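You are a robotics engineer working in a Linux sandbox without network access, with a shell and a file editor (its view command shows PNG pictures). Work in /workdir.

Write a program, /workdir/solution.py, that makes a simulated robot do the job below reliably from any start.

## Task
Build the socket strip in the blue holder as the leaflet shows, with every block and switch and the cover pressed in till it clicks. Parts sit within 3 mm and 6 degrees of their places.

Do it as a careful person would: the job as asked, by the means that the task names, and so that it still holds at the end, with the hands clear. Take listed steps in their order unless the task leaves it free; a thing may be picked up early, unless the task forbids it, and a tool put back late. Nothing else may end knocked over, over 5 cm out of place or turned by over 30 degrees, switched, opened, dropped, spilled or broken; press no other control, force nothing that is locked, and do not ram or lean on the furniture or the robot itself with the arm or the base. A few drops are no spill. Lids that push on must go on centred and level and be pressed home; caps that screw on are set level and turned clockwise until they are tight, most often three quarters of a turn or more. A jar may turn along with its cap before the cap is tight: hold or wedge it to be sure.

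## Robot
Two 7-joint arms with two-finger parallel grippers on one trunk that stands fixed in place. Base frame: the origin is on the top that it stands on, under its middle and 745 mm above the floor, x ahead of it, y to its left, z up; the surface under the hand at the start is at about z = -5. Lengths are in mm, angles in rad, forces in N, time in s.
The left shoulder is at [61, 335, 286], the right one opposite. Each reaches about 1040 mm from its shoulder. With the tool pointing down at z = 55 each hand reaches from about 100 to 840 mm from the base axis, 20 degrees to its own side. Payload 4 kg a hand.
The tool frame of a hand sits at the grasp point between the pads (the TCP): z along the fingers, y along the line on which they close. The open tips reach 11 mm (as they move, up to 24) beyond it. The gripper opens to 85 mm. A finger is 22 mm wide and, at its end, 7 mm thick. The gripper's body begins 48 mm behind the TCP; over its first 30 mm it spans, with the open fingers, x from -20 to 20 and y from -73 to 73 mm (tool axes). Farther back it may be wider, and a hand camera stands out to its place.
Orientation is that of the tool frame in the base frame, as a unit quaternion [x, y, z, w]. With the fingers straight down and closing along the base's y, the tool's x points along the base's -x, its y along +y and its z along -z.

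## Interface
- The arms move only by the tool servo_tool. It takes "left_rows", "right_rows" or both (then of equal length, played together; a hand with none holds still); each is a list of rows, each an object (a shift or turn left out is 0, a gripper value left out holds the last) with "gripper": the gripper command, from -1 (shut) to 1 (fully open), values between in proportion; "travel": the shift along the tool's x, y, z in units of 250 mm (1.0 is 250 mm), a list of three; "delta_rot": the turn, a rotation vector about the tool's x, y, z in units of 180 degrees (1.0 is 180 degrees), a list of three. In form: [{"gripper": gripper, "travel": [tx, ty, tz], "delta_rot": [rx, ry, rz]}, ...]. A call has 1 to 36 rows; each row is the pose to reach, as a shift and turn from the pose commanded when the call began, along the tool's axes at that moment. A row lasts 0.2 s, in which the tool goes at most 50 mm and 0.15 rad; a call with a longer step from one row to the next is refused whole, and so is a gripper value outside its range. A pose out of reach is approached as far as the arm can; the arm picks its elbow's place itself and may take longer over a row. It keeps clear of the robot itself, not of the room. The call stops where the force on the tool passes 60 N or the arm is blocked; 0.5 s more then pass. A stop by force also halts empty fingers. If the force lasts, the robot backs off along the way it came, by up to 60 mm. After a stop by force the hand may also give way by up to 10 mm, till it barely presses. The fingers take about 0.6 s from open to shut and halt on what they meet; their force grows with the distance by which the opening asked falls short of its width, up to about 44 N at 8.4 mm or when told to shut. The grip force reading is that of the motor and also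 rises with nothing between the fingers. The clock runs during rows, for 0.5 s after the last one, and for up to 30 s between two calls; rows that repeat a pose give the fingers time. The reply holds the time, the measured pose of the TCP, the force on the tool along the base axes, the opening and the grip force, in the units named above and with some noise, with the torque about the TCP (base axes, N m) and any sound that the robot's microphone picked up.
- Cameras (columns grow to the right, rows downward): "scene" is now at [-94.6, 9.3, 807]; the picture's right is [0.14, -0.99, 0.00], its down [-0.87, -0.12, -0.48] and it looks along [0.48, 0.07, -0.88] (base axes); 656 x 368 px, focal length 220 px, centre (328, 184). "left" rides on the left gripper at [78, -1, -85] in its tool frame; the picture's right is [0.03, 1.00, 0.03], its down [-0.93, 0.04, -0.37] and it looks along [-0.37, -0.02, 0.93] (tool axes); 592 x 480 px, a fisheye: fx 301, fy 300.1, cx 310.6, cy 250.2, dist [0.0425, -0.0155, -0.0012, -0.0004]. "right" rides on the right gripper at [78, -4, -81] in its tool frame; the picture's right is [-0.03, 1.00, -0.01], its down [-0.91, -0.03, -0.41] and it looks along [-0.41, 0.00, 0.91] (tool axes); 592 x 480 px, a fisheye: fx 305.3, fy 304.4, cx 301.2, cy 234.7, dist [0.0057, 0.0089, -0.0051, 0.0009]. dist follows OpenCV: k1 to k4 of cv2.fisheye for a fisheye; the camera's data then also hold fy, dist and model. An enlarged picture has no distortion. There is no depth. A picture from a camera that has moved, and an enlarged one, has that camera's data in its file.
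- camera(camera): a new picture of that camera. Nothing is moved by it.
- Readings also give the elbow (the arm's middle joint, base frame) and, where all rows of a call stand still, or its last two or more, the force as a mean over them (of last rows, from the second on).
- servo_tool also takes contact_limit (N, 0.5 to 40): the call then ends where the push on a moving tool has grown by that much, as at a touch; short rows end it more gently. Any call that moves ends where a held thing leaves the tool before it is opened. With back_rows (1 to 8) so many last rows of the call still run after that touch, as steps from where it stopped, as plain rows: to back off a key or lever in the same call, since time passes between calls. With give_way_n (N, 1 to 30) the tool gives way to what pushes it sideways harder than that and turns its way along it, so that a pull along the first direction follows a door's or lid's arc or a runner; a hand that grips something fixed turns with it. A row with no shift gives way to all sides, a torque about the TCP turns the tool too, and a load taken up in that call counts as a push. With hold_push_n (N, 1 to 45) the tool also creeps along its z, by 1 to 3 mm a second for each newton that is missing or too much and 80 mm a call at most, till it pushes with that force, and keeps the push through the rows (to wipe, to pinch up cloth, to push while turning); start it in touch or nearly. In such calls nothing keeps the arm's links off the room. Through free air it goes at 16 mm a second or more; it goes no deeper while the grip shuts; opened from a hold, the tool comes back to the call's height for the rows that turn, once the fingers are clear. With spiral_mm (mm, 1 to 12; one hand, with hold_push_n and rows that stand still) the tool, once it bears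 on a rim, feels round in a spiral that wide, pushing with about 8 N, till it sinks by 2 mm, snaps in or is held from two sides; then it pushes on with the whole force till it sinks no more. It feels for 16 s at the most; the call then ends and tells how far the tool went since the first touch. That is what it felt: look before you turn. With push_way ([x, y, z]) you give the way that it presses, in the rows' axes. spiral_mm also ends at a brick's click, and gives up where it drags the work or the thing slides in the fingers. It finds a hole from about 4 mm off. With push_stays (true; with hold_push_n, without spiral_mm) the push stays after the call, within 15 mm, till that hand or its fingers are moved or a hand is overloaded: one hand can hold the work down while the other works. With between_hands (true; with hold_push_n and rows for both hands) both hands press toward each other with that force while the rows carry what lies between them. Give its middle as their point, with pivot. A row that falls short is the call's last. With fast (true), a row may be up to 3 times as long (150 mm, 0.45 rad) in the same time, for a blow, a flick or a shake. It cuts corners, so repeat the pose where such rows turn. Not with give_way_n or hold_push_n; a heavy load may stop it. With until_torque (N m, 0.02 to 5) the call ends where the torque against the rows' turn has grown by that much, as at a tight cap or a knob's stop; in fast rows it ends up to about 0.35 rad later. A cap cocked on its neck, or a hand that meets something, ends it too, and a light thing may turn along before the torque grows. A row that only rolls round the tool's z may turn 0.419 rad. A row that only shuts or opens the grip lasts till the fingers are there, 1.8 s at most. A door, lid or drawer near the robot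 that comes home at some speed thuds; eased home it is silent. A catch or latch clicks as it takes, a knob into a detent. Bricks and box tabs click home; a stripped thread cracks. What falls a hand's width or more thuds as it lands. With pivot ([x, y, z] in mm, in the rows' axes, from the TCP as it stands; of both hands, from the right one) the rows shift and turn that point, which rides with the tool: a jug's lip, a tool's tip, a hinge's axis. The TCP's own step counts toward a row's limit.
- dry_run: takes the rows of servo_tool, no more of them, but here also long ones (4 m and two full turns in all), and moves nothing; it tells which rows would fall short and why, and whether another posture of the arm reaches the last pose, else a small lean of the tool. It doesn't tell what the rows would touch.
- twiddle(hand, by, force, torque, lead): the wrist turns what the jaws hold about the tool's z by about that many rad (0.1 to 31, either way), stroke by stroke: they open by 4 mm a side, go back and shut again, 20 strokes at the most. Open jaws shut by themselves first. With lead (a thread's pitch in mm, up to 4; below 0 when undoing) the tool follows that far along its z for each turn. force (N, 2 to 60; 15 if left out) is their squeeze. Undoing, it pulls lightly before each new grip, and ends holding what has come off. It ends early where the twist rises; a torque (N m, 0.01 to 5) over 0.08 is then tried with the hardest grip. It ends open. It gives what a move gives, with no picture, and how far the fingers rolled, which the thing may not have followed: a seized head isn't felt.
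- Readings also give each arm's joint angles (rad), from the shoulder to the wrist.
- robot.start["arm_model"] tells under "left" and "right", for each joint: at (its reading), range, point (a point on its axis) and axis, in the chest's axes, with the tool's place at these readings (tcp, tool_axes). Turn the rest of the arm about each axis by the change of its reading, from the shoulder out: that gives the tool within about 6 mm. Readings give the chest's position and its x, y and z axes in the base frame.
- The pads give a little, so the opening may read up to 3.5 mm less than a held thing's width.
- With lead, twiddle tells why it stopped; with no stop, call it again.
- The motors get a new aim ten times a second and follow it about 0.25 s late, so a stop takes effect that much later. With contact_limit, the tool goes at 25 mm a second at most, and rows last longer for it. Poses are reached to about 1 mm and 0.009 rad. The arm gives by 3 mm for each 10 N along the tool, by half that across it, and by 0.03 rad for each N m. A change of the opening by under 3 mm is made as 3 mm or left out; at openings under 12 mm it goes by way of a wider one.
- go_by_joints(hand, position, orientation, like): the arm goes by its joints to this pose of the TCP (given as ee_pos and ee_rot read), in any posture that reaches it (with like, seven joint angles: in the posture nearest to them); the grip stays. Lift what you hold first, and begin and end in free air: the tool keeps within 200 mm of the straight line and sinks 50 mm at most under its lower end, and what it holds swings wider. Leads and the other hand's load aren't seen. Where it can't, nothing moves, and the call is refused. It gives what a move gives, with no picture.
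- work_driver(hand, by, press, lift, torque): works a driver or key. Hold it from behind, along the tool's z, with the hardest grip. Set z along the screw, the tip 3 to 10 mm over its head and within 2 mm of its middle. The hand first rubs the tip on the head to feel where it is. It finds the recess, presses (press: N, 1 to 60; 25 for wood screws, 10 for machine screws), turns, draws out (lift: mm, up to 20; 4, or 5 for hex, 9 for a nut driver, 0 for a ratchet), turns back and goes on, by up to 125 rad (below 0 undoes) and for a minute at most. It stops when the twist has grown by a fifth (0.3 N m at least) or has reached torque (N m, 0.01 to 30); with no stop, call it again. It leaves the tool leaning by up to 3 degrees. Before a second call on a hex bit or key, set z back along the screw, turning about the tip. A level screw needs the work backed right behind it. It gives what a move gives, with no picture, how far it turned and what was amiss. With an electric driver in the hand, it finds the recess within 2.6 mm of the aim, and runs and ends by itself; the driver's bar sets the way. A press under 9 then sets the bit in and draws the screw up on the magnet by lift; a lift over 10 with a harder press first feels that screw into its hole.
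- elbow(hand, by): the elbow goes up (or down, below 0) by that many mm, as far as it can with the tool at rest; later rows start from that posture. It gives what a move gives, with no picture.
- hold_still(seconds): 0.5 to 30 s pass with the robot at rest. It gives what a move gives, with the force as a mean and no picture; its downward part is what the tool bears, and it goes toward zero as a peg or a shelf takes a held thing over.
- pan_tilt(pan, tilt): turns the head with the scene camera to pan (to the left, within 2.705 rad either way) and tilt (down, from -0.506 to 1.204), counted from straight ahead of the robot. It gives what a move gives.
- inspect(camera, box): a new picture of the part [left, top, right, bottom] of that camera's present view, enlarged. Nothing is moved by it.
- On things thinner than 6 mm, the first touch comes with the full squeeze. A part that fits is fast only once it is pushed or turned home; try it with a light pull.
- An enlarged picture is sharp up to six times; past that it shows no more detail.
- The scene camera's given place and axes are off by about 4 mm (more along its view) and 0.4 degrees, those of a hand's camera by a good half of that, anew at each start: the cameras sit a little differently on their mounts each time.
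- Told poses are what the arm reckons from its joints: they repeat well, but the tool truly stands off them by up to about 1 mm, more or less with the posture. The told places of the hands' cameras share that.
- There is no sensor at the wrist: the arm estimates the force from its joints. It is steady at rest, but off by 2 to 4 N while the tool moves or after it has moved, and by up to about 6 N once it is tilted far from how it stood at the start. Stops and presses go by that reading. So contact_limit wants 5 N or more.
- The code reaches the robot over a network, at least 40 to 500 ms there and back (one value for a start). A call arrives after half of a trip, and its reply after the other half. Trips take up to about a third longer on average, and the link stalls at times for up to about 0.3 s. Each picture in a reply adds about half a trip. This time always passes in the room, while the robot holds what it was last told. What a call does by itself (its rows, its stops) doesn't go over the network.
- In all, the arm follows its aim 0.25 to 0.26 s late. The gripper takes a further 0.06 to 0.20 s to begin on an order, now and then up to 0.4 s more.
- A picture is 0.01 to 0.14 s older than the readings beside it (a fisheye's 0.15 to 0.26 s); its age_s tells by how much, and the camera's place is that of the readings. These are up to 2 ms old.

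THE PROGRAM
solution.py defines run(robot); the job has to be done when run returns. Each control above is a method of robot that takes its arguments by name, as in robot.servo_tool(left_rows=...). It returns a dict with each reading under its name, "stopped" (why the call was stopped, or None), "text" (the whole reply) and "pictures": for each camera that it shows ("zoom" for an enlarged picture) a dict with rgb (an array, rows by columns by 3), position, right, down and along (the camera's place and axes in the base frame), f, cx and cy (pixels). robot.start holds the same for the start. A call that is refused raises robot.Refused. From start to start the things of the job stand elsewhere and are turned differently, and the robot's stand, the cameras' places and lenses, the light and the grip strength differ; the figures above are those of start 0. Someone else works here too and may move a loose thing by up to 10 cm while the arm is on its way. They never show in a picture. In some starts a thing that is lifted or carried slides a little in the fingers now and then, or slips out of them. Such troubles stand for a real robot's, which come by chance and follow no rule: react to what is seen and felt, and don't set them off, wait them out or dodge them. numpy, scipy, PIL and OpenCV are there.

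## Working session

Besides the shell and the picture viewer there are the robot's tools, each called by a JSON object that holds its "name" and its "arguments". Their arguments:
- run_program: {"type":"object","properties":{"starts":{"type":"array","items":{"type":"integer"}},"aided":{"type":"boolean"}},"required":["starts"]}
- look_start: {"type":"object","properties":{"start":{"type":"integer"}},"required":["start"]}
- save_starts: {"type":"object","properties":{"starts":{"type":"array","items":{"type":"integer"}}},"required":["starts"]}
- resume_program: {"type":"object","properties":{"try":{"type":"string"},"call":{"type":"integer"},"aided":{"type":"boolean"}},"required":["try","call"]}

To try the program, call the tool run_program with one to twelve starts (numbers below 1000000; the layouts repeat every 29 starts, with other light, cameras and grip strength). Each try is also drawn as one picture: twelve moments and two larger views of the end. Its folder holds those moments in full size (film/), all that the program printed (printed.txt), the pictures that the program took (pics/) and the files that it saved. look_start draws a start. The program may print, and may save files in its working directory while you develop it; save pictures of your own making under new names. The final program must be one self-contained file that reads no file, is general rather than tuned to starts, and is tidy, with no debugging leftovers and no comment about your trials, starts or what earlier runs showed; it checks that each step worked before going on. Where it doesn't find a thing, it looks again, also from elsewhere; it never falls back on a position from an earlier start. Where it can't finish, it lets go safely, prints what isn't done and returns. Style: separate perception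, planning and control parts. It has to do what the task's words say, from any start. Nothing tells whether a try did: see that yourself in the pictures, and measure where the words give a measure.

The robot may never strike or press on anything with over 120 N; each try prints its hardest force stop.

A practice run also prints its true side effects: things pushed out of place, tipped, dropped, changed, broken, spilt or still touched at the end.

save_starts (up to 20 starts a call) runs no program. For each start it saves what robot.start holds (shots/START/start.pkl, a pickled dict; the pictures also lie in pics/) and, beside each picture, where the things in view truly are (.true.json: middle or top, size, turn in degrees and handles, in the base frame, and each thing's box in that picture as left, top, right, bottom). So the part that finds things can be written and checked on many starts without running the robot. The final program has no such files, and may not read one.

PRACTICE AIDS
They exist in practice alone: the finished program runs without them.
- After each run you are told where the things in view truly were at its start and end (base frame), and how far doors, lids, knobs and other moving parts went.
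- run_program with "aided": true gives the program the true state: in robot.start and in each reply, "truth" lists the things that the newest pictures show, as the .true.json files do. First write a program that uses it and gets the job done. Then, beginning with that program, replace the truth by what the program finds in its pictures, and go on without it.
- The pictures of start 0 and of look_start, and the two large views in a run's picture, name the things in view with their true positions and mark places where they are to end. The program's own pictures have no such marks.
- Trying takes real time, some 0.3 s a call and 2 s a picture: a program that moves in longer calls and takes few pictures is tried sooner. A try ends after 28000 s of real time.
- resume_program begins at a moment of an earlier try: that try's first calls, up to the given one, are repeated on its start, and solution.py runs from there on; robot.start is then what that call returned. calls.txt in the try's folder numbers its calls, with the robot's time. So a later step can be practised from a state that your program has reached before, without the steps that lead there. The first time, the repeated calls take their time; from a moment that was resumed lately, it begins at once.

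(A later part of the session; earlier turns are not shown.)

```bash
cd /workdir && cat src/60_arm.py && cat src/40_bench.py
```

```text
# ======================================================================
# Control: one arm
# ======================================================================

TOUCH_FORCE, MOST_HELD_PUSH = 10.0, 45.0
NUDGE, LIGHT_PRESS, FAIR_PRESS, PRESS_IN_GRIP, FIRM_PRESS = 12, 16, 24, 38, 52
PRESS_STAGES = (8, 12, 16, 20, 24, 28, 33, 39, 45, 52)
GIVE_PER_NEWTON, MOST_GIVE, MOST_SLIDE = 0.3, 45.0, 2.5
OUT_OF_REACH = "out of reach"


class Setback(Exception):
    """A step did not work out."""


class Arm:
    """Moves one arm and keeps track of its commanded pose (aim) and of its readings."""

    def __init__(self, robot, side):
        self.robot, self.side, self.chain = robot, side, Chain(side)
        self.clicked, self.calibrated, self.bumps, self.grey = False, False, 0, PLAIN_GREY
        self.note(robot.start)
        self.aim = self.tool
        self.optics = robot.camera(camera=side)["pictures"][side]
        self.mount = self.told_mount = self.tool.inverse() @ Lens.told_pose(self.optics)

    def note(self, reply):
        position, rotation, joints, opening = (
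            reply[f"{self.side}_{name}"] for name in ("ee_pos", "ee_rot", "joint angles", "width"))
        self.tool = Pose(position, Rotation.from_quat(rotation).as_matrix())
        self.q, self.opening = np.array(joints) * self.chain.signs, np.clip(opening, 0, FULL_OPENING + 0.5)
        self.force = reply[f"{self.side}_wrist_force"]  #dbg
        self.clicked |= any(sound in str(reply.get("heard")) for sound in ("snap", "click"))

    def play(self, poses, **options):
        """Runs one row to each pose."""
        for first in range(0, len(poses), 36):
            batch = poses[first:first + 36]
            steps = [self.aim.inverse() @ pose for pose in batch]
            rows = [{"travel": (step.p / 250).tolist(), "delta_rot": (rotvec_of(step.R) / np.pi).tolist()}
                    for step in steps]
            reply = self.robot.servo_tool(**{f"{self.side}_rows": rows}, **options)
            self.conclude(reply, batch[-1])

    def conclude(self, reply, aim):
        self.note(reply)
        self.aim = aim
        if reply["stopped"] or OUT_OF_REACH in reply["text"]:
            self.aim = self.tool
            raise Setback(f"the {self.side} arm fell short: {reply['stopped'] or OUT_OF_REACH}")

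    def move(self, *poses, pace=18.0, **options):
        """Goes in straight lines through these poses, pace mm a row."""
        rows = []
        for a, b in zip((self.aim, *poses), poses):
            distance, angle = a.gap(b)
            steps = int(max(distance / pace, angle / 0.08)) + 1
            rows += [a.towards(b, (k + 1) / steps) for k in range(steps)]
        self.play(rows, **options)

    def feel(self, pose):
        """Goes to a pose slowly; a touch on the way is a setback."""
        self.move(pose, pace=5.0, contact_limit=TOUCH_FORCE)

    def settle(self):
        """Takes out what the arm misses its aim by."""
        pose = self.aim
        for _ in range(3):
            if np.greater(self.tool.gap(pose), (0.5, 0.004)).any():
                self.aim = pose.towards(self.tool, 0.8)
                self.play([pose, pose])

    def push(self, most, deepest):
        """Presses straight down, harder and harder up to a force or till it clicks, and tells how low the tool got.

        The arm bends aside under load, which would wedge a block, so each stage takes that out; the last one rocks.
        The push also ends where the fingertips slide off or sink too deep."""
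        self.clicked, spot = False, self.aim(FINGERTIPS)
        with suppress(Setback):
            for force in PRESS_STAGES:
                miss = spot - self.tool(FINGERTIPS)
                if self.clicked or force > most or np.hypot(*miss[:2]) > MOST_SLIDE or miss[2] > deepest:
                    break
                aim = self.aim.moved(miss * (0.8, 0.8, 0))
                if force > MOST_HELD_PUSH:
                    aim = aim.raised((MOST_HELD_PUSH - force) * GIVE_PER_NEWTON)
                    self.play([aim] * 3 + [aim.moved(way(3 * EX)) for way in yaws(30)] + [aim] * 2)
                else:
                    self.play([aim] * 5, hold_push_n=force, push_way=(-aim.R[2]).tolist())
                log('push', force, self.tool.p, self.force, self.clicked, (spot - self.tool(FINGERTIPS))[:2])  #dbg
        self.aim = lowest = self.tool
        with suppress(Setback):
            self.move(lowest.raised(MOST_GIVE), pace=8.0)
        self.aim = self.tool
        return lowest

    def grope(self, force):
        """Feels round with what the hand holds till that sinks into a hole, and then pushes it on."""
        with suppress(Setback):
            self.play([self.aim] * 2, hold_push_n=force, spiral_mm=4.5, push_way=(-self.aim.R[2]).tolist())
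        self.aim = self.tool

    def ease(self):
        """Takes the load off what the hand holds, so that it does not jump when it is let go."""
        for _ in range(3):
            with suppress(Setback):
                if self.tool.gap(self.aim)[0] > 0.6:
                    self.move(self.tool)

    def is_caught(self):
        """Whether the hand holds a thing that sits in a hole: barely lifted, it does not follow to any side."""
        if self.is_empty():
            return False
        self.ease()
        start, height, reached = self.aim, self.tool.p[2], []
        for _ in range(15):
            if self.tool.p[2] < height + 0.7:
                self.move(self.aim.raised(1))
        for pose in [self.aim.moved(way(4 * EX)) for way in yaws(90)] + [start]:
            self.move(pose, pace=2.0)
            reached.append(self.tool.p[:2])
        log('caught', np.ptp(reached, axis=0))  #dbg
        return np.ptp(reached, axis=0).max() < 4.5

    def travel(self, q, splits=2):
        """Goes into a posture by the joints, in shorter stages where the robot refuses the whole way."""
        pose = self.chain.tool(q)
        try:
            reply = self.robot.go_by_joints(hand=self.side, position=pose.p.tolist(),
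                                            orientation=Rotation.from_matrix(pose.R).as_quat().tolist(),
                                            like=(q * self.chain.signs).tolist())
            self.bumps += any(word in str(reply["stopped"]) for word in ("force", "blocked"))
            self.conclude(reply, pose)
        except self.robot.Refused:
            log('refusal', self.side, self.q, q, self.tool.p, pose.p)  #dbg
            if not splits:
                return self.move(pose)
            self.travel((self.q + q) / 2, splits - 1)
            self.travel(q, splits - 1)

    def grip(self, opening):
        rows = [{"gripper": float(2 * min(opening, FULL_OPENING) / FULL_OPENING - 1)}]
        self.note(self.robot.servo_tool(**{f"{self.side}_rows": rows}))

    def is_empty(self):
        return self.opening < 0.9

    def holds(self, width):
        return not self.is_empty() and width - 3.5 < self.opening < width + 1.5

    def picture(self, box):
        self.note(self.robot.hold_still(seconds=0.5))
        picture = self.robot.inspect(camera=self.side, box=[int(edge) for edge in box])["pictures"]["zoom"]
        self.tool = Lens.told_pose(picture) @ self.told_mount.inverse()
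        fingers = [finger.grown(0.7).placed(self.tool) for finger in finger_boxes(self.opening)]
        view = View(picture, self.side, self.tool, self.mount, self.grey)
        return view.block([*fingers, *self.chain.stand(self.q), *MAST])

    def look(self, spots, radius):
        """An enlarged view round each of the spots that the camera takes in."""
        lens, views = Lens(self.optics, self.tool @ self.mount), []
        for spot in spots:
            if lens.within(lens.project(spot), 10):
                half = np.clip(lens.f[0] * radius / np.linalg.norm(spot - lens.camera.p), 50, 150)
                middle = np.clip(lens.project(spot), half, lens.size - half)
                views.append(self.picture([*(middle - half), *(middle + half)]))
        return views

    def calibrate(self):
        """Corrects the camera's place on the hand by its view of the open fingers."""
        self.grip(FULL_OPENING)
        pixels = Lens(self.optics, self.mount).project(pad_edges(FULL_OPENING).points * [1.5, 1.15, 1.3])
        error, share = camera_error(self.picture([*pixels.min(0) - 5, *pixels.max(0) + 5]), self.opening)
        log('cal', self.side, error, share)  #dbg
        if share > 0.75:
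            self.mount, self.calibrated = self.mount.nudged(error), True


# ======================================================================
# Perception: what is where on the bench
# ======================================================================

BUILD_ORDER = ("rail", "mains", "fuse", "breaker", "lamp", "outlet", "switch", "charger", "cover")
SEARCH_RADIUS = 100.0
WALL = Box.between((-20, -2000, 0), (900, 2000, 1500))


class Thing:
    """Something on the bench; its pose is None while it is not known where it is.

    A part of the strip also has a seat, its pose in the base's frame, which it first enters and then is pressed into.
    A stray part has fallen, and may lie at any angle."""

    def __init__(self, kind, shape, colour=None):
        self.kind, self.shape, self.colour = kind, shape, colour
        self.seat, self.seated = Pose(), False
        self.lose(Pose((*(TABLE_LOW + TABLE_HIGH) / 2, 0), turn(EZ * QUARTER)))

    def lose(self, last_pose):
        """Forgets how the thing lies; leads are the spots round which to search for it, the likeliest first."""
        self.pose, self.last_pose = None, last_pose
        self.examined = self.entered = self.stray = False
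        spots = last_pose.p[:2] + 0.9 * SEARCH_RADIUS * np.array(sorted(product(range(-4, 5), repeat=2), key=np.linalg.norm))
        self.leads = [spot for spot in spots if (spot > TABLE_LOW).all() and (spot < TABLE_HIGH).all()]

    def update(self, pose, seen):
        if seen:
            self.pose = pose
        elif self.pose:
            self.lose(self.pose)

    def __str__(self):
        return f"{self.colour} {self.kind}" if self.colour else self.kind

    def solids(self):
        return [box.placed(self.pose) for box in self.shape.solids] if self.pose else []

    def load(self, hold):
        """Points on its surface in the frame of a tool that holds it."""
        return hold.local(self.shape.body.surface(12))

    def hides_its_top(self):
        """Whether this is a lying block of which it is not yet known which end is the top."""
        return not (self.examined or self.stray) and self.pose.R[2, 2] < 0.7

    def overlaps(self, other, pose):
        """Whether another thing in that pose would take the same room as this one."""
        core = other.shape.body.grown(-4).placed(pose)
        return any(min(box.distance(pose.p), core.distance(box.surface(4)).min()) < 0 for box in self.solids())


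class Bench:
    """The table with the kit and whatever else stands on it."""

    def __init__(self):
        self.scale, self.table_z, self.wall, self.clutter = 1.0, NOMINAL_TABLE_Z, None, Clutter()
        self.base, self.rack = Thing("base", base_shape()), Thing("rack", rack_shape())
        self.leaflet, self.cover = Thing("leaflet", leaflet_shape()), Thing("cover", cover_shape())
        self.rails = [Thing("rail", rail_shape()) for _ in range(2)]
        self.blocks = [Thing(kind, block_shape(kind, None)) for kind in POCKETS if kind != "switch"]
        self.blocks += [Thing("switch", block_shape("switch", colour), colour) for colour in SWITCH_COLOURS]
        self.parts = [*self.rails, *self.blocks, self.cover]
        self.kit = [self.base, self.rack, *self.parts]
        self.order, self.in_doubt, self.touched = [], True, False

    def known(self):
        return [thing for thing in self.kit if thing.pose]

    def seat_of(self, thing):
        return self.base.pose @ thing.seat

    def solids(self, but=()):
        return [box for thing in (self.leaflet, *self.kit) if thing not in but for box in thing.solids()]

    def assembly(self):
        """The shape of the base with what has been built into it."""
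        return assembly_shape([(self.base.shape, Pose())] + [(part.shape, part.seat) for part in self.parts if part.seated])

    def rescale(self, scale):
        self.scale = scale
        for thing in self.kit:
            thing.shape = thing.shape.at_scale(scale)

    def assign_seats(self, colours):
        """Gives each part its seat and its turn, with the switches in this order."""
        free, colours = list(self.parts), iter(colours)
        seats = [("rail", (0, y, FLOOR_Z + RAIL_HALF[2])) for y in (-SLOT_Y, SLOT_Y)]
        seats += [(kind, (x, 0, FLOOR_Z + BLOCK_TOP)) for kind, x in zip(POCKETS, pocket_middles())]
        seats += [("cover", (0, 0, LIP_Z + COVER_HALF[2]))]
        for kind, place in sorted(seats, key=lambda seat: BUILD_ORDER.index(seat[0])):
            name = f"{next(colours)} switch" if kind == "switch" else kind
            part = free.pop([str(part) for part in free].index(name))
            part.seat = Pose(np.multiply(place, self.scale))
            self.order.append(part)

    def take_stock(self, views):
        """Finds everything in the views of a survey; tells whether the fixtures are known."""
        for view in views:
            view.grey = table_grey([other for other in views if other.side == view.side])
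        if len(views) < 4 or not (self.base.pose or self.find_fixtures(views)):
            return False
        for view in views:
            view.block([WALL.placed(self.wall), *self.leaflet.solids()])
        self.find_parts(views)
        if not self.order:
            self.adjust(views, [thing for thing in self.known() if thing not in self.rails], (4, 3, 2, 1.5, 1))
            self.find_rails(views)
        self.map_clutter(views)
        self.in_doubt = False
        return True

    def map_clutter(self, views):
        columns = [box for side in SIDES for box in Chain(side).column]
        self.clutter.map(views, [*self.solids(), *MAST, *columns], self.table_z)

    def find_fixtures(self, views):
        """Finds the base, the rack and the leaflet, and with them the kit's scale; tells whether it did."""
        base_score, base, scale = rough_base(views)
        self.rescale(scale)
        rack_score, rack = find_flat(views, self.rack.shape, self.table_z + self.rack.shape.half[2])
        if min(base_score, rack_score) > LEAST_LIKENESS and self.find_leaflet(views, base):
            self.base.pose, self.rack.pose = base, rack
            self.adjust(views, [self.base, self.rack], (8, 6, 4, 3, 2, 1.5))
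        return self.base.pose is not None

    def find_leaflet(self, views, base):
        score, pose = leaflet_sighting(views, base, self.wall, self.table_z)
        if score > LEAST_LIKENESS:
            self.leaflet.pose = pose
        return score > LEAST_LIKENESS

    def adjust(self, views, things, reaches):
        """Fits the things, the kit's scale, the table's height and the tilt of each camera all together."""
        pairs = [(view, k) for view in views for k, thing in enumerate(things)
                 if len(thing.shape.edges_in(view, thing.pose)) > 20]
        spread = [0 if self.touched else 8, 0.03] + [0.005, 0.005, 0.001] * 2
        spread += [value for thing in things for value in (8, 8, 8 / thing.shape.half.max())]

        def error(view, x):
            return np.r_[0, 0, 0, x[2:5] if view.side == "left" else x[5:8]]

        def posed(k, x):
            (*shift, yaw), pose = x[8:].reshape(-1, 3)[k], things[k].pose
            return pose.turned(EZ * yaw).moved([*shift, x[0] + x[1] * (pose.p[2] - self.table_z)])

        def model(i, x):
            view, k = pairs[i]
            return things[k].shape.edges_in(view, posed(k, x)), posed(k, x)

        def place(i, x, points):
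            view, k = pairs[i]
            return as_seen(view.tool, error(view, x), posed(k, x)(points * (1 + x[1])))

        x, _ = fit_edges([view for view, _ in pairs], model, place, spread, reaches)
        for view in views:
            view.camera = view.tool.nudged(error(view, x)) @ view.tool.inverse() @ view.camera
        for k, thing in enumerate(things):
            thing.pose = posed(k, x)
        self.table_z += x[0]
        self.rescale(self.scale * (1 + x[1]))

    def level(self, rise):
        """Corrects all heights by what a touch has shown."""
        self.table_z, self.touched = self.table_z + rise, True
        for thing in self.known():
            thing.pose = thing.pose.raised(rise)

    def find_parts(self, views):
        """Checks that the loose parts are where they were, and searches for the others."""
        for part in (*self.blocks, self.cover):
            if part.pose and not (part.entered or part.stray):
                score, pose = best_fit(views, part.shape, [part.pose], (4, 3, 2, 1.5))
                part.update(pose, score > GOOD_LIKENESS and pose.gap(part.pose)[0] < 5)
        places = table_places(4, self.table_z)
        islands, sightings = island_map(views, places), []
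        lost = [part for part in self.blocks if not part.pose]
        for part in {str(part): part for part in lost}.values():
            fits = block_sightings(views, part.shape, part.colour or KEY_PAINTS[part.kind], places, islands)
            sightings += [(*fit, twin) for fit in fits for twin in lost if str(twin) == str(part)]
        if not self.cover.pose:
            sightings.append((*find_flat(views, self.cover.shape, self.table_z + self.cover.shape.half[2]), self.cover))
        for score, pose, part in sorted(sightings, key=lambda sighting: -sighting[0]):
            if score > LEAST_LIKENESS and not part.pose and not any(other.overlaps(part, pose) for other in self.kit):
                part.pose = pose

    def find_rails(self, views):
        for rail, y in zip(self.rails, (RACK_SLOT_Y, -RACK_SLOT_Y)):
            slot = self.rack.pose @ Pose(np.array([0, y, RACK_RAIL_Z]) * self.scale)
            rail.update(slot, outline_match(sharpest(views, slot.p, 5), rail.shape, slot) > LEAST_LIKENESS)

    def find_stray(self, part, views, spot):
        """Searches close views round a spot for a part that may lie on or against other things."""
        if part in self.rails:
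            part.shape = fallen_rail_shape().at_scale(self.scale)
        solids, thinnest = self.solids(), part.shape.half.min()
        views = [view.behind(box.grown(-2) for box in solids) for view in views]
        heights = self.table_z + np.arange(2, 60, 5)
        places = grid(*[np.arange(v - SEARCH_RADIUS, v + SEARCH_RADIUS, 4) for v in spot[:2]], heights).reshape(-1, 3)
        gaps = np.min([places[:, 2] - self.table_z, *(box.distance(places) for box in solids)], 0)
        places = places[(gaps > max(-2, thinnest - 12)) & (gaps < thinnest + 16)]
        for pose in stray_sightings(views, part.shape, part.last_pose, places):
            log('stray', part, len(views), pose.p, pose.R[2], self.has_room(part, pose))  #dbg
            if self.has_room(part, pose):
                part.pose, part.stray = pose, True
                part.entered = self.has_entered(part)
                return

    def has_room(self, part, pose):
        """Whether a part could lie in a pose without being inside the table or another thing."""
        sunk = part is not self.cover and min(box.distance(pose.p) for box in self.solids()) < -2
        if sunk or part.shape.body.placed(pose).corners()[:, 2].min() < self.table_z - 4:
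            return False
        if part.shape.long:
            return all(np.hypot(*other.pose.local(pose.p)[1:]) > 5 for other in self.rails if other.pose)
        return not any(other.overlaps(part, pose) for other in (*self.blocks, *self.rails, self.rack))

    def has_entered(self, part):
        """Whether a part stands upright with its whole foot in its seat."""
        offset = self.seat_of(part).inverse() @ part.pose
        foot = np.sort(self.base.pose.local(part.shape.body.placed(part.pose).corners())[:, 2])[:4]
        askew = min(abs(offset.R[0, 0]), offset.R[2, 2]) < np.cos(0.2)
        return not askew and np.abs(offset.p[:2]).max() < 4 and foot.max() < RIM_Z * self.scale

    def confirm(self, part, views):
        """Refines the pose of a part from close views; tells whether it is still there."""
        views, pose = [view.behind(self.solids(but=[part])) for view in views], part.pose
        keep('confirm', views, (str(part), pose, self.scale, part.entered, self.rack.pose))  #dbg
        if part in self.blocks and not part.stray:
            pose = sort_out_faces(views, part.shape, pose, 0.2 if part.examined else 0.0)
            top = part.shape.marks[part.shape.marks.points[:, 2] > 3]
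            part.examined |= mark_evidence(views, part.shape, pose, top) > 0.2
        else:
            pose = fit_level(views, part.shape, pose, CLOSE_REACHES[2 * (part is not self.cover):])[0]
        score = outline_match(views, part.shape, pose)
        log('confirm', part, len(views), score, pose.p - part.pose.p, np.degrees(pose.gap(part.pose)[1]), part.examined, 'at', pose.p)  #dbg
        part.update(pose, score > LEAST_LIKENESS)
        return bool(part.pose)

    def confirm_base(self, views, blockers):
        """Refines the pose of the base from close views; tells whether they show it."""
        views, shape = [view.behind(blockers) for view in views], self.assembly()
        keep('base', views, (shape, self.base.pose))  #dbg
        pose, share = fit_pose(views, shape, self.base.pose, (2, 2, 0, 0, 0, 0.003), CLOSE_REACHES[1:])
        log('base', len(views), share, pose.p - self.base.pose.p, np.degrees(heading(pose.R[:, 0])), 'at', pose.p)  #dbg
        if share > 0.25:
            self.base.pose = pose
        return share > 0.25


def read_leaflet(view, leaflet):
    """The order of the switches' colours in the leaflet's view from above, or None if it is unclear."""
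    channels = np.array([list(PAINTS).index(colour) for colour in SWITCH_COLOURS])
    shifts, patch = grid((-4, 0, 4), range(-12, 13), [0]).reshape(-1, 3), grid((-2, 0, 2), (-1, 1), [0]).reshape(-1, 3)
    points = leaflet(shifts[:, None, None] + np.array(LEAFLET_SWITCH_SPOTS)[:, None] + patch)
    shares = np.array([view.read(view.paints, channel, points).mean(-1) for channel in channels])
    scores = {order: shares[order, :, range(4)].mean(0).max() for order in permutations(range(4))}
    best, second = sorted(scores, key=scores.get, reverse=True)[:2]
    log('leaflet',best,scores[best],scores[second])  #dbg
    return [SWITCH_COLOURS[k] for k in best] if scores[best] > max(0.5, scores[second] + 0.15) else None
```

```bash
cd /workdir && cat src/30_vision.py && cat dev/slidetest.py && cat dev/holdtest.py && cat /tmp/t1.py && cat dev/common.py
```

```text
# ======================================================================
# Perception: pictures and edge fitting
# ======================================================================

DIRECTIONS = 8
PLAIN_GREY = np.full(3, 128.0)
CLOSE_REACHES = (5, 3.5, 2.5, 1.5, 1, 0.6)


class Lens:
    """A camera (x right, y down, z along) with the optics of a picture."""

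    def __init__(self, picture, camera):
        self.camera = camera
        self.f = np.array([picture["f"], picture.get("fy", picture["f"])], float)
        self.centre = np.array([picture["cx"], picture["cy"]], float) - 0.5
        self.dist = picture.get("dist") if picture.get("model") == "fisheye" else None
        self.size = np.array(np.shape(picture["rgb"])[1::-1])

    @staticmethod
    def told_pose(picture):
        u, _, vt = np.linalg.svd(np.array([picture[k] for k in ("right", "down", "along")]).T)
        return Pose(picture["position"], u @ vt)

    def project(self, points):
        local = self.camera.local(points)
        if self.dist is None:
            return local[..., :2] / np.maximum(local[..., 2:], 1.0) * self.f + self.centre
        radius = np.linalg.norm(local[..., :2], axis=-1, keepdims=True) + 1e-9
        angle = np.arctan2(radius, local[..., 2:])
        bent = angle * (1 + sum(k * np.minimum(angle, 1.3) ** (2 * i + 2) for i, k in enumerate(self.dist)))
        return local[..., :2] / radius * bent * self.f + self.centre

    def within(self, pixels, border):
        return ((pixels >= border) & (pixels <= self.size - 1 - border)).all(-1)

    def density(self, point):
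        """Pixels to a millimetre at this point."""
        return self.f[0] / max(self.camera.local(point)[2], 1.0)


class View(Lens):
    """An undistorted picture, with the depths at which known boxes block it; grey is the table's colour to its camera."""

    def __init__(self, picture, side, tool, mount, grey=PLAIN_GREY):
        super().__init__(picture, tool @ mount)
        self.side, self.tool, self.grey = side, tool, grey
        self.rgb = np.asarray(picture["rgb"], np.uint8)
        self.depths = np.full(self.size[::-1] // 2 + 1, np.inf, np.float32)
        self.softened = {}

    def block(self, boxes):
        for box in boxes:
            corners = box.corners()
            if self.camera.local(corners)[:, 2].max() < 1:
                continue
            cells = np.clip(self.project(corners) / 2, 0, self.size // 2).astype(int)
            (left, top), (right, bottom) = cells.min(0), cells.max(0) + 1
            rays = (grid(range(left, right), range(top, bottom), [0.5])[:, :, 0] * 2 - [*self.centre, 0]) / [*self.f, 1]
            patch = self.depths[top:bottom, left:right]
            np.minimum(patch, box.entry(self.camera.p, rays @ self.camera.R.T).T, out=patch)
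        return self

    def behind(self, boxes):
        """A copy of the view that is also blocked by these boxes."""
        view = copy(self)
        view.depths = self.depths.copy()
        return view.block(boxes)

    def shows(self, points, border=2):
        pixels, depths = self.project(points), (points - self.camera.p) @ self.camera.R[:, 2]
        u, v = np.moveaxis(np.clip(pixels / 2 + 0.5, 0, self.size // 2).astype(int), -1, 0)
        return self.within(pixels, border) & (depths < self.depths[v, u])

    def sample(self, pixels):
        """The colours at a two-dimensional array of pixels."""
        return np.float32(cv2.remap(self.rgb, np.float32(pixels), None, cv2.INTER_LINEAR, borderMode=cv2.BORDER_REPLICATE))

    def tones(self):
        """Hue, saturation and brightness, with the table's grey nearby taken as neutral and as brightness 1."""
        rgb = cv2.GaussianBlur(np.float32(self.rgb), (0, 0), 0.7) + 1
        few = rgb[::4, ::4]
        lit, grey = few.max(-1) > 0.3 * np.percentile(few, 90), self.grey
        for tolerance in (0.08, 0.1):
            neutral = lit & ((few / grey).min(-1) > (1 - tolerance) * (few / grey).max(-1))
            grey = np.median(few[neutral], 0) if neutral.mean() > 0.03 else grey
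        level, light = (few / grey).mean(-1), 1.0
        for tolerance in (0.45, 0.25):
            weight = 1.0 * (neutral & (np.abs(np.log(level / light)) < tolerance))
            light = (cv2.GaussianBlur(level * weight, (0, 0), 12) + 0.02) / (cv2.GaussianBlur(weight, (0, 0), 12) + 0.02)
        balanced = rgb / grey / cv2.resize(light, self.size)[..., None]
        return cv2.split(cv2.cvtColor(balanced.astype(np.float32), cv2.COLOR_RGB2HSV))

    @cached_property
    def bare(self):
        """A stack of one map that is 255 where the bare table shows."""
        _, saturation, brightness = self.tones()
        fine, coarse = (cv2.GaussianBlur(brightness, (0, 0), sigma) for sigma in (1, 3))
        plain = (cv2.GaussianBlur(saturation, (0, 0), 1) < 0.15) & (fine > 0.5) & (fine < 1.35)
        plain &= np.abs(fine - coarse) < 0.05
        return cv2.morphologyEx(plain * np.uint8(255), cv2.MORPH_OPEN, disc(3))[None]

    def expanse(self, places):
        """Like bare, but only its largest patch and those at some places, which leaves out blank faces of things."""
        unblocked = cv2.resize(np.isinf(self.depths).astype(np.uint8), self.size)
        labels = cv2.connectedComponents(self.bare[0] * unblocked)[1][None]
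        largest = np.bincount(labels.ravel(), minlength=2)[1:].argmax() + 1
        return self.bare * unblocked * np.isin(labels, [largest, *self.read(255 * labels, 0, places[self.shows(places)])])

    @cached_property
    def paints(self):
        """For each paint a map of how much each pixel looks like it, from 0 to 255."""
        hue, saturation, brightness = self.tones()
        maps = []
        for middle, tolerance, dull, vivid, dark, light in PAINTS.values():
            excess = [(np.abs((hue - middle + 180) % 360 - 180) - tolerance) / 10,
                      (dull - saturation) / (0.6 * dull + 0.01), (saturation - vivid) / 0.12,
                      (dark - brightness) / 0.3, (brightness - light) / 0.3]
            maps.append(np.uint8(255 * np.prod([np.clip(1 - e, 0, 1) for e in excess], 0)))
        return np.array(maps)

    def slopes(self):
        """For each direction a map of how clearly an edge faces that way, from 0 to 255."""
        smooth = cv2.GaussianBlur(np.log(np.float32(self.rgb) + 40), (0, 0), 1.0)
        dx, dy = (cv2.Sobel(smooth, -1, *order, scale=0.125) for order in ((1, 0), (0, 1)))
        xx, xy, yy = (dx * dx).sum(-1), (dx * dy).sum(-1), (dy * dy).sum(-1)
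        for angle in np.float32(np.arange(DIRECTIONS) * np.pi / DIRECTIONS):
            across = xx * np.cos(angle) ** 2 + xy * np.sin(2 * angle) + yy * np.sin(angle) ** 2
            yield np.uint8(255 * (across / (xx + yy + 0.01 ** 2)) ** 4)

    def evidence(self, slack):
        """Paint and edge maps in one stack of half the size, softened so that they forgive a miss by slack pixels."""
        slack = max(1, int(round(slack)))
        if slack not in self.softened:
            maps = [*self.paints, *(cv2.dilate(slope, disc((slack + 1) // 2)) for slope in self.slopes())]
            self.softened = {slack: np.array([cv2.resize(cv2.GaussianBlur(m, (0, 0), 0.5 * slack), self.size // 2)
                                              for m in maps])}
        return self.softened[slack]

    def read(self, maps, channels, points):
        size = np.array(maps.shape[:0:-1])
        cells = np.clip((self.project(points) + 0.5) * (size / self.size), 0, size - 1).astype(int)
        return maps[np.asarray(channels, int), cells[..., 1], cells[..., 0]] / 255

    def sweep(self, maps, channels, points, shifts):
        """What the maps hold at each of the points (rows) under each of the shifts (columns)."""
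        rows, columns = maps.shape[1:]
        optics = np.vstack([np.column_stack([np.diag(self.f), self.centre + 0.5]) * columns / self.size[0], EZ])
        u, v, w = np.float32(optics @ self.camera.local(points).T)[..., None] + np.float32(
            optics @ (shifts @ self.camera.R).T)[:, None]
        cells = np.int32(np.clip(v / w, 0, rows - 1)) * columns + np.int32(np.clip(u / w, 0, columns - 1))
        return maps.take(cells + np.int32(channels)[:, None] * rows * columns) / np.float32(255)

    def trace(self, edges, pose):
        """Pixels and unit normals of a model's edges; the normals point to the brighter side."""
        pixels = self.project(pose(edges.points))
        along = unit(self.project(pose(edges.points + 0.5 * edges.tangents)) - pixels)
        normals = along[:, ::-1] * [1, -1]
        side = ((self.project(pose(edges.points + 0.5 * edges.bright)) - pixels) * normals).sum(1)
        return pixels, normals * np.where(side < 0, -1, 1)[:, None]


def disc(radius):
    return cv2.getStructuringElement(cv2.MORPH_ELLIPSE, (2 * radius + 1,) * 2)


def match_edges(view, edges, pose, reach):
    """For each model point the sharp edge that crosses its normal within reach (mm):
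    its pixel, the normal and a weight from 0 (none found) to 1."""
    pixels, normals = view.trace(edges, pose)
    span = max(2.0, reach * view.density(pose(edges.points.mean(0))))
    steps = np.arange(-int(span) - 5, int(span) + 6)
    line = pixels[:, None] + steps[None, :, None] * normals[:, None]
    sideways = (normals[:, ::-1] * [1, -1])[:, None]
    profile = sum(view.sample(line + k * sideways) for k in (-2, -1, 0, 1, 2)) / 5
    profile = np.log(profile + 40)
    slope = profile[:, 2:] - profile[:, :-2]
    sharp = slope[:, 3:-3] - (slope[:, :-6] + slope[:, 6:]) / 2
    slope = slope[:, 3:-3]
    strength = np.maximum((sharp * unit(slope)).sum(-1), 0)
    strength = np.minimum(strength, np.linalg.norm(slope, axis=-1))
    strength[edges.bright.any(1)[:, None] & (slope.sum(-1) < 0)] = 0
    before, here, after = strength[:, :-2], strength[:, 1:-1], strength[:, 2:]
    steps = steps[5:-5]
    clear = here ** 2 / (here ** 2 + 0.06 ** 2) * ((here >= before) & (here > after))
    rows = np.arange(len(pixels))
    best = (clear * here ** 0.25 * np.exp(-0.7 * (steps / span) ** 2)).argmax(1)
    a, b, c = before[rows, best], here[rows, best], after[rows, best]
    offset = steps[best] + np.clip((a - c) / (2 * (a - 2 * b + c) - 1e-9), -0.5, 0.5)
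    return pixels + offset[:, None] * normals, normals, clear[rows, best]


def fit_edges(views, model, place, spread, reaches, guess=0.0):
    """Robust fit of a model to the edges in several views.

    model(i, x) gives the visible edges for view i with their pose, place(i, x, points) puts model
    points into the world. The parameters x have zero mean and this spread. Returns x and the share
    of the model's points that lie on an edge."""
    spread = np.maximum(np.array(spread, float), 1e-6)
    x, share = np.zeros(len(spread)) + guess, 0.0
    for reach in reaches:
        matches = []
        for i, view in enumerate(views):
            edges, pose = model(i, x)
            if len(edges):
                moved = Edges(edges.rows.copy())
                moved.points[:] = pose.local(place(i, x, edges.points))
                density = view.density(pose(edges.points.mean(0)))
                matches.append((i, edges.points, max(0.7, 0.25 * reach * density),
                                *match_edges(view, moved, pose, reach)))
        if not matches:
            return x, 0.0

        def misses(at):
            return np.concatenate([((views[i].project(place(i, at, points)) - found) * normals).sum(1) / slack
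                                   for i, points, slack, found, normals, _ in matches])

        clear = np.concatenate([match[-1] for match in matches])
        miss = misses(x)
        slopes = np.stack([(misses(x + 0.01 * step) - miss) / 0.01 for step in np.diag(spread)], 1)
        change = np.zeros(len(x))
        for loosen in (4, 2, 1, 1, 1):
            weight = clear / (1 + ((miss + slopes @ change) / loosen) ** 2) ** 2
            weighted = slopes.T * weight
            change = -np.linalg.solve(weighted @ slopes + np.eye(len(x)), weighted @ miss + x / spread)
        x = x + change * spread
        share = float(np.mean(clear * (np.abs(misses(x)) < 1.5)))
    return x, share


def fit_pose(views, shape, pose, spread, reaches):
    """Refines the pose of a shape; the spread is along and about the shape's own axes."""
    def model(i, x):
        return shape.edges_in(views[i], pose.nudged(x)), pose.nudged(x)

    x, share = fit_edges(views, model, lambda i, x, points: pose.nudged(x)(points), spread, reaches)
    return pose.nudged(x), share


def as_seen(frame, error, points):
    """Where points seem to be to a camera on a frame that truly stands off by an error."""
    return frame(frame.nudged(error).local(points))


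def camera_error(view, opening):
    """How far a hand's camera truly stands from where it is told to be, from its view of the fingers."""
    edges = pad_edges(opening)
    edges = edges[view.within(view.project(view.tool(edges.points)), 20)]
    fits = [fit_edges([view], lambda i, x: (edges, view.tool),
                      lambda i, x, points: as_seen(view.camera, x, view.tool(points)),
                      [2.5] * 3 + [0.0045] * 3, (3.5, 2.5, 1.5, 0.8, 0.5), (*shift, 0, 0, 0))
            for shift in product((0, 3, -3), (0, 3, -3), (0, 6, -6))]
    return max(fits, key=lambda fit: fit[1])


# known slides: the assumed hold is shifted against a well-fitted real one
exec(open('/workdir/dev/holdtest.py').read().split('def f(fn)')[0])
def f(job):
    i,fn=job; rng=np.random.default_rng(i); d=U(fn); V=d['views']
    for v in V: v.depths=v.depths.astype(np.float32)
    shape,h=d['extra']; k,sc=kind_of(shape); shape=shape_of('red switch' if k=='switch' else k,sc)
    if k=='rail': return None
    t=time.process_time(); r=fit_hold(V,shape,h); t=time.process_time()-t
    if not r: return (fn,k,'none',0,0,0,t)
    if r.gap(h)[1]>0.04 or np.linalg.norm(r.inverse().p-h.inverse().p)>2: return (fn,k,'moved',(r.inverse().p-h.inverse().p).round(1),np.degrees(r.gap(h)[1]),LOG[-1][1][-1][0],t)
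    tool=V[0].tool; down=-tool.R[2]*(1,0,1); s=unit(down)*rng.uniform(-4.5,8)+EX*rng.normal(0,1.2); a=rng.normal(0,0.06)*17/shape.half.max()
    assumed=(r.inverse().moved(-s).turned(EY*a)).inverse(); g=fit_hold(V,shape,assumed)
    if not g: return (fn,k,'lost',s.round(1),np.degrees(a),0,t)
    e=g.inverse().p-r.inverse().p; ea=np.degrees(g.gap(r)[1])
    return (fn,k,'bad' if abs(e[0])>1.2 or abs(e[2])>2 or ea>3 else 'ok',s.round(1),np.degrees(a),(e.round(1),round(ea,1)),t)
fs=sorted(glob.glob('/workdir/runs/05[46]*/k*hold.pkl')+glob.glob('/workdir/runs/062*/k*hold.pkl'))[::int(sys.argv[1])]
out=[o for o in pmap(f,list(enumerate(fs))) if o]
import collections
for k in sorted({o[1] for o in out}): print(k,dict(collections.Counter(o[2] for o in out if o[1]==k)),'t %.2f'%np.mean([o[-1] for o in out if o[1]==k]))
for o in [o for o in out if o[2] in sys.argv[2:]][:25]: print(o[0][14:-8],*o[1:4],'%.1f'%o[4],o[5])
exec(open('/workdir/dev/common.py').read())
LOG=[]
def log(*a): LOG.append(a)
def kind_of(shape):
    h=shape.half
    if h[0]>150: return 'cover',h[0]/COVER_HALF[0]
    if h[0]>100: return 'rail',h[0]/RAIL_HALF[0]
    sc=h[2]/17
    return min(FOOTPRINTS,key=lambda k:np.abs(np.array(FOOTPRINTS[k])/2*sc-h[:2]).sum()),sc
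def f(fn):
    d=U(fn); V=d['views']
    for v in V: v.depths=v.depths.astype(np.float32)
    shape,h=d['extra']; k,sc=kind_of(shape); shape=shape_of('red switch' if k=='switch' else k,sc)
    exp=V[0].tool@h.inverse(); r=fit_hold(V,shape,h)
    T=[t for t in d['truth'] if k in t['name']]
    if not T: return f'{fn} {k} no truth'
    t=min(T,key=lambda t:np.linalg.norm(np.array(t['centre'])-exp.p))
    tr=V[0].tool.local(np.array(t['centre']))-h.inverse().p
    return f"{fn.split('/')[-2][9:]} {fn.split('/')[-1][1:4]} {k:8s}{V[0].side[0]} ax{np.abs(h.R[:,1]).argmax()} lean{lean_of(h):4.0f} true {tr.round(1)} fit {(r.inverse().p-h.inverse().p).round(1) if r else None} {LOG[-1][1]}"
if __name__=='__main__':
    fs=sorted(glob.glob(f'/workdir/runs/{sys.argv[1]}/k*hold.pkl'))
    out=pmap(f,fs)
    for o in sorted(out,key=lambda o:o.split()[2]):
        if len(sys.argv)<3 or o.split()[2] in sys.argv[2:]: print(o)
exec(open('/workdir/dev/common.py').read()); exec(open('/workdir/dev/offline.py').read())
ims=[]
for run,twin,side,calls,name,op,tool,part in (
  ('063_start168','064_start168','right',[455],'outlet',32.9,([269.7,188.0,67.9],[0.704,0.703,0.074,-0.074]),Pose((269,196,32),turn(EZ*QUARTER))),
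  ('063_start174','064_start174','left',[74,76,78],'rail',2.0,([250.2,384.9,56.4],[0.711,0.682,-0.126,0.119]),Pose((250,378,30),turn(EZ*np.radians(87.6))))):
    told,mount=mounts(twin,side); V=[hand_view(run,c,side,told,mount,op) for c in calls]
    sc=U(sorted(glob.glob(f'/workdir/runs/{twin}/k*confirm.pkl'))[0])['extra'][2]; sh=shape_of(name,sc)
    true=part.inverse()@Pose(tool[0],Rotation.from_quat(tool[1]).as_matrix())
    print(run,'true tips',true(FINGERTIPS),lean_of(true))
    G=sorted([g for g in grasps_of(sh,False) if g.side==side],key=lambda g:g.hold.gap(true)[0]+60*g.hold.gap(true)[1])[:3]
    for g in G:
        print(' grasp',g.hold(FINGERTIPS),round(lean_of(g.hold)),round(g.cost,1)); h=fit_hold(V,sh,g.hold)
        if h: print('  fit',h(FINGERTIPS),lean_of(h)); ims.append(overlay(V[0],sh,V[0].tool@h.inverse()))
    pickle.dump((V,true),open(f'/tmp/h{run[-3:]}.pkl','wb'))
mont(ims,3)
import os; os.environ["OMP_NUM_THREADS"]=os.environ["OPENBLAS_NUM_THREADS"]="1"
import glob,pickle,json,sys,os,time
_src=''.join(open(f).read() for f in sorted(glob.glob('/workdir/src/*.py')))
open('/tmp/whole.py','w').write(_src)
exec(compile(_src,'/tmp/whole.py','exec'))
np.set_printoptions(precision=2,suppress=True,linewidth=170)
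def L(f): 
    p=pickle.load(open(f,'rb'))['pictures']; return p.get('zoom') or list(p.values())[0]
def draw(img,view,pts,col=(0,255,0),r=1):
    for u,v in view.project(pts): 
        if abs(u)<5000 and abs(v)<5000: cv2.circle(img,(int(round(u*8)),int(round(v*8))),int(r*8),col,-1,cv2.LINE_AA,3)
    return img
def img(view): return np.ascontiguousarray(view.rgb.clip(0,255).astype(np.uint8))
def mont(ims,n,out='/tmp/m.png',sc=1,names=None):
    H=max(i.shape[0] for i in ims); W=max(i.shape[1] for i in ims); t=[]
    for k,i in enumerate(ims):
        a=np.zeros((H,W,3),np.uint8); a[:i.shape[0],:i.shape[1]]=i if i.ndim==3 else i[...,None]
        a=cv2.resize(a,None,fx=sc,fy=sc,interpolation=cv2.INTER_AREA if sc<1 else cv2.INTER_CUBIC)
        if names: cv2.putText(a,str(names[k]),(3,14),0,0.45,(0,0,0),3);cv2.putText(a,str(names[k]),(3,14),0,0.45,(255,255,0),1)
        t.append(a)
    while len(t)%n: t.append(t[0]*0)
    cv2.imwrite(out,np.vstack([np.hstack(t[i:i+n]) for i in range(0,len(t),n)])[...,::-1])
def tri(obs):
    A=np.zeros((3,3)); b=np.zeros(3); rays=[]
    for v,px in obs:
        d=unit(v.camera.R@np.append((np.array(px,float)-v.centre)/v.f,1)); M=np.eye(3)-np.outer(d,d); A+=M; b+=M@v.camera.p; rays.append((M,v.camera.p))
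    p=np.linalg.solve(A,b); return p,max(np.linalg.norm(M@(p-c)) for M,c in rays)
def drawbox(im,v,box,col=(0,255,0)):
    c=v.project(box.corners())
    for i in range(8):
        for j in(1,2,4):
            if not i&j and np.abs(c[[i,i|j]]).max()<5000: cv2.line(im,tuple((c[i]*8).astype(int).tolist()),tuple((c[i|j]*8).astype(int).tolist()),col,1,cv2.LINE_AA,3)
    return im
def truth_of(d):
    th={}
    for r in [v[2] for v in d['views']]+[d['zoom'],d['scene']]:
        for t in r.get('truth',[]): th[(t['name'],tuple(t['centre']))]=t
    return list(th.values())
def unflat(o):
    if isinstance(o,dict):
        d={k:unflat(x) for k,x in o.items()}
        if '__c' in d:
            c=globals()[d.pop('__c')]; r=c.__new__(c); r.__dict__.update(d)
            if 'rgb' in d: r.rgb=r.rgb.astype(np.uint8); r.softened={}
            if 'blockers' in d:
                r.side=r.source; r.depths=np.full(r.size[::-1]//2+1,np.inf,np.float32)
            return r
        return d
    if isinstance(o,(list,tuple)): return [unflat(x) for x in o]
    return o
def U(f): return unflat(pickle.load(open(f,'rb')))
def S(s):
    d=U(f'/workdir/data/s{s}.pkl')
    for h in('left','right'):
        v,tool,op,mount=d['cal'][h]; v.tool=tool; x,sh=camera_error(v,op)
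        for w in d['views']:
            if w.source==h: w.tool=w.camera@mount.inverse(); w.camera=w.camera.nudged(x); w.block(w.blockers)
    th={(t['name'],tuple(t['centre'])):t for t in d['truth']}
    return d['views'][:8],list(th.values())
def pmap(f,xs):
    import multiprocessing as mp
    cv2.setNumThreads(1)
    with mp.get_context('fork').Pool(2) as p: return p.map(f,xs,1)
def S1(s):
    views,tr=S(s); cams,*r=pickle.load(open(f'/tmp/st{s}.pkl','rb'))
    for v,c in zip(views,cams): v.camera=c
    return views,tr,*r

def topmap(b,views):
    c=b.clutter; h=((c.gaps<0)*np.arange(1,c.gaps.shape[2]+1)).max(2)*c.STEP
    pl=table_places(2,b.table_z,TABLE_LOW-120,TABLE_HIGH+60); num=0;den=1e-9
    for v in views:
        w=v.within(v.project(pl),2)*(v.shows(pl)+.02)*(v.camera.p[2]/np.linalg.norm(pl-v.camera.p,axis=-1))**60; num=num+w[...,None]*v.sample(v.project(pl)); den=den+w[...,None]
    im=(num/np.maximum(den-1e-9,1e-30)).astype(np.uint8); H=cv2.resize(h,im.shape[1::-1],interpolation=0); col=cv2.applyColorMap(np.clip(H*.9,0,255).astype(np.uint8),cv2.COLORMAP_JET)[...,::-1]
    im[H>0]=im[H>0]*.4+col[H>0]*.6
    for t in [b.leaflet]+b.kit:
        for bx in t.solids()[:1]: cv2.polylines(im,[cv2.convexHull(((bx.corners()[:,:2]-pl[0,0,:2])/2)[:,::-1].round().astype(np.int32))],True,(0,255,0))
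    return im[::-1,::-1]
def report(b,tr):
    out=[]
    for p in b.blocks+[b.cover]:
        T=np.array([t['centre'] for t in tr if (p.colour or p.kind)+' ' in t['name']+' '])
        out.append(p.pose.p-T[np.linalg.norm(T-p.pose.p,axis=1).argmin()] if p.pose else np.ones(3)*99)
    out=np.array(out); e=np.linalg.norm(out,axis=1); return out.mean(0),e.max().round(1),str((b.blocks+[b.cover])[e.argmax()])
def log(*a): print(*[round(float(x),2) if isinstance(x,(float,np.floating)) else x for x in a],flush=True)
def keep(*a): pass
def K(run,n):
    f=glob.glob(f'/workdir/runs/{run}/k{int(n):03d}*.pkl')[0]; d=U(f); d['kind']=os.path.basename(f)[4:-4]
    for v in d['views']: v.depths=v.depths.astype(np.float32)
    return d
def shape_of(name,scale):
    w=name.split(); return (rail_shape() if name=='rail' else cover_shape() if name=='cover' else block_shape(w[-1],w[0] if len(w)>1 else None)).at_scale(scale)
def overlay(v,shape,pose,col=(0,255,0),im=None): return draw(img(v) if im is None else im,v,pose(shape.edges_in(v,pose).points),col,1.2)
def wall_of(s):
    j=json.load(open(f'/workdir/shots/{int(s)%29}/pics/000_scene.true.json')); j=j if isinstance(j,list) else j.get('things',j)
    r=[t for t in j if 'rail' in t['name']]
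    return Pose(np.mean([t['centre'] for t in r],0)*[1,1,0]).turned(EZ*np.radians(r[0]['yaw']+90))@Pose(402*EX)
def first_survey(run):
    return K(run,os.path.basename(sorted(glob.glob(f'/workdir/runs/{run}/k*survey.pkl'))[0])[1:4])['views']
def bench_of(run):
    V=first_survey(run); b=Bench(); b.wall=wall_of(run.split('start')[1]); b.take_stock(V); return b,V
```

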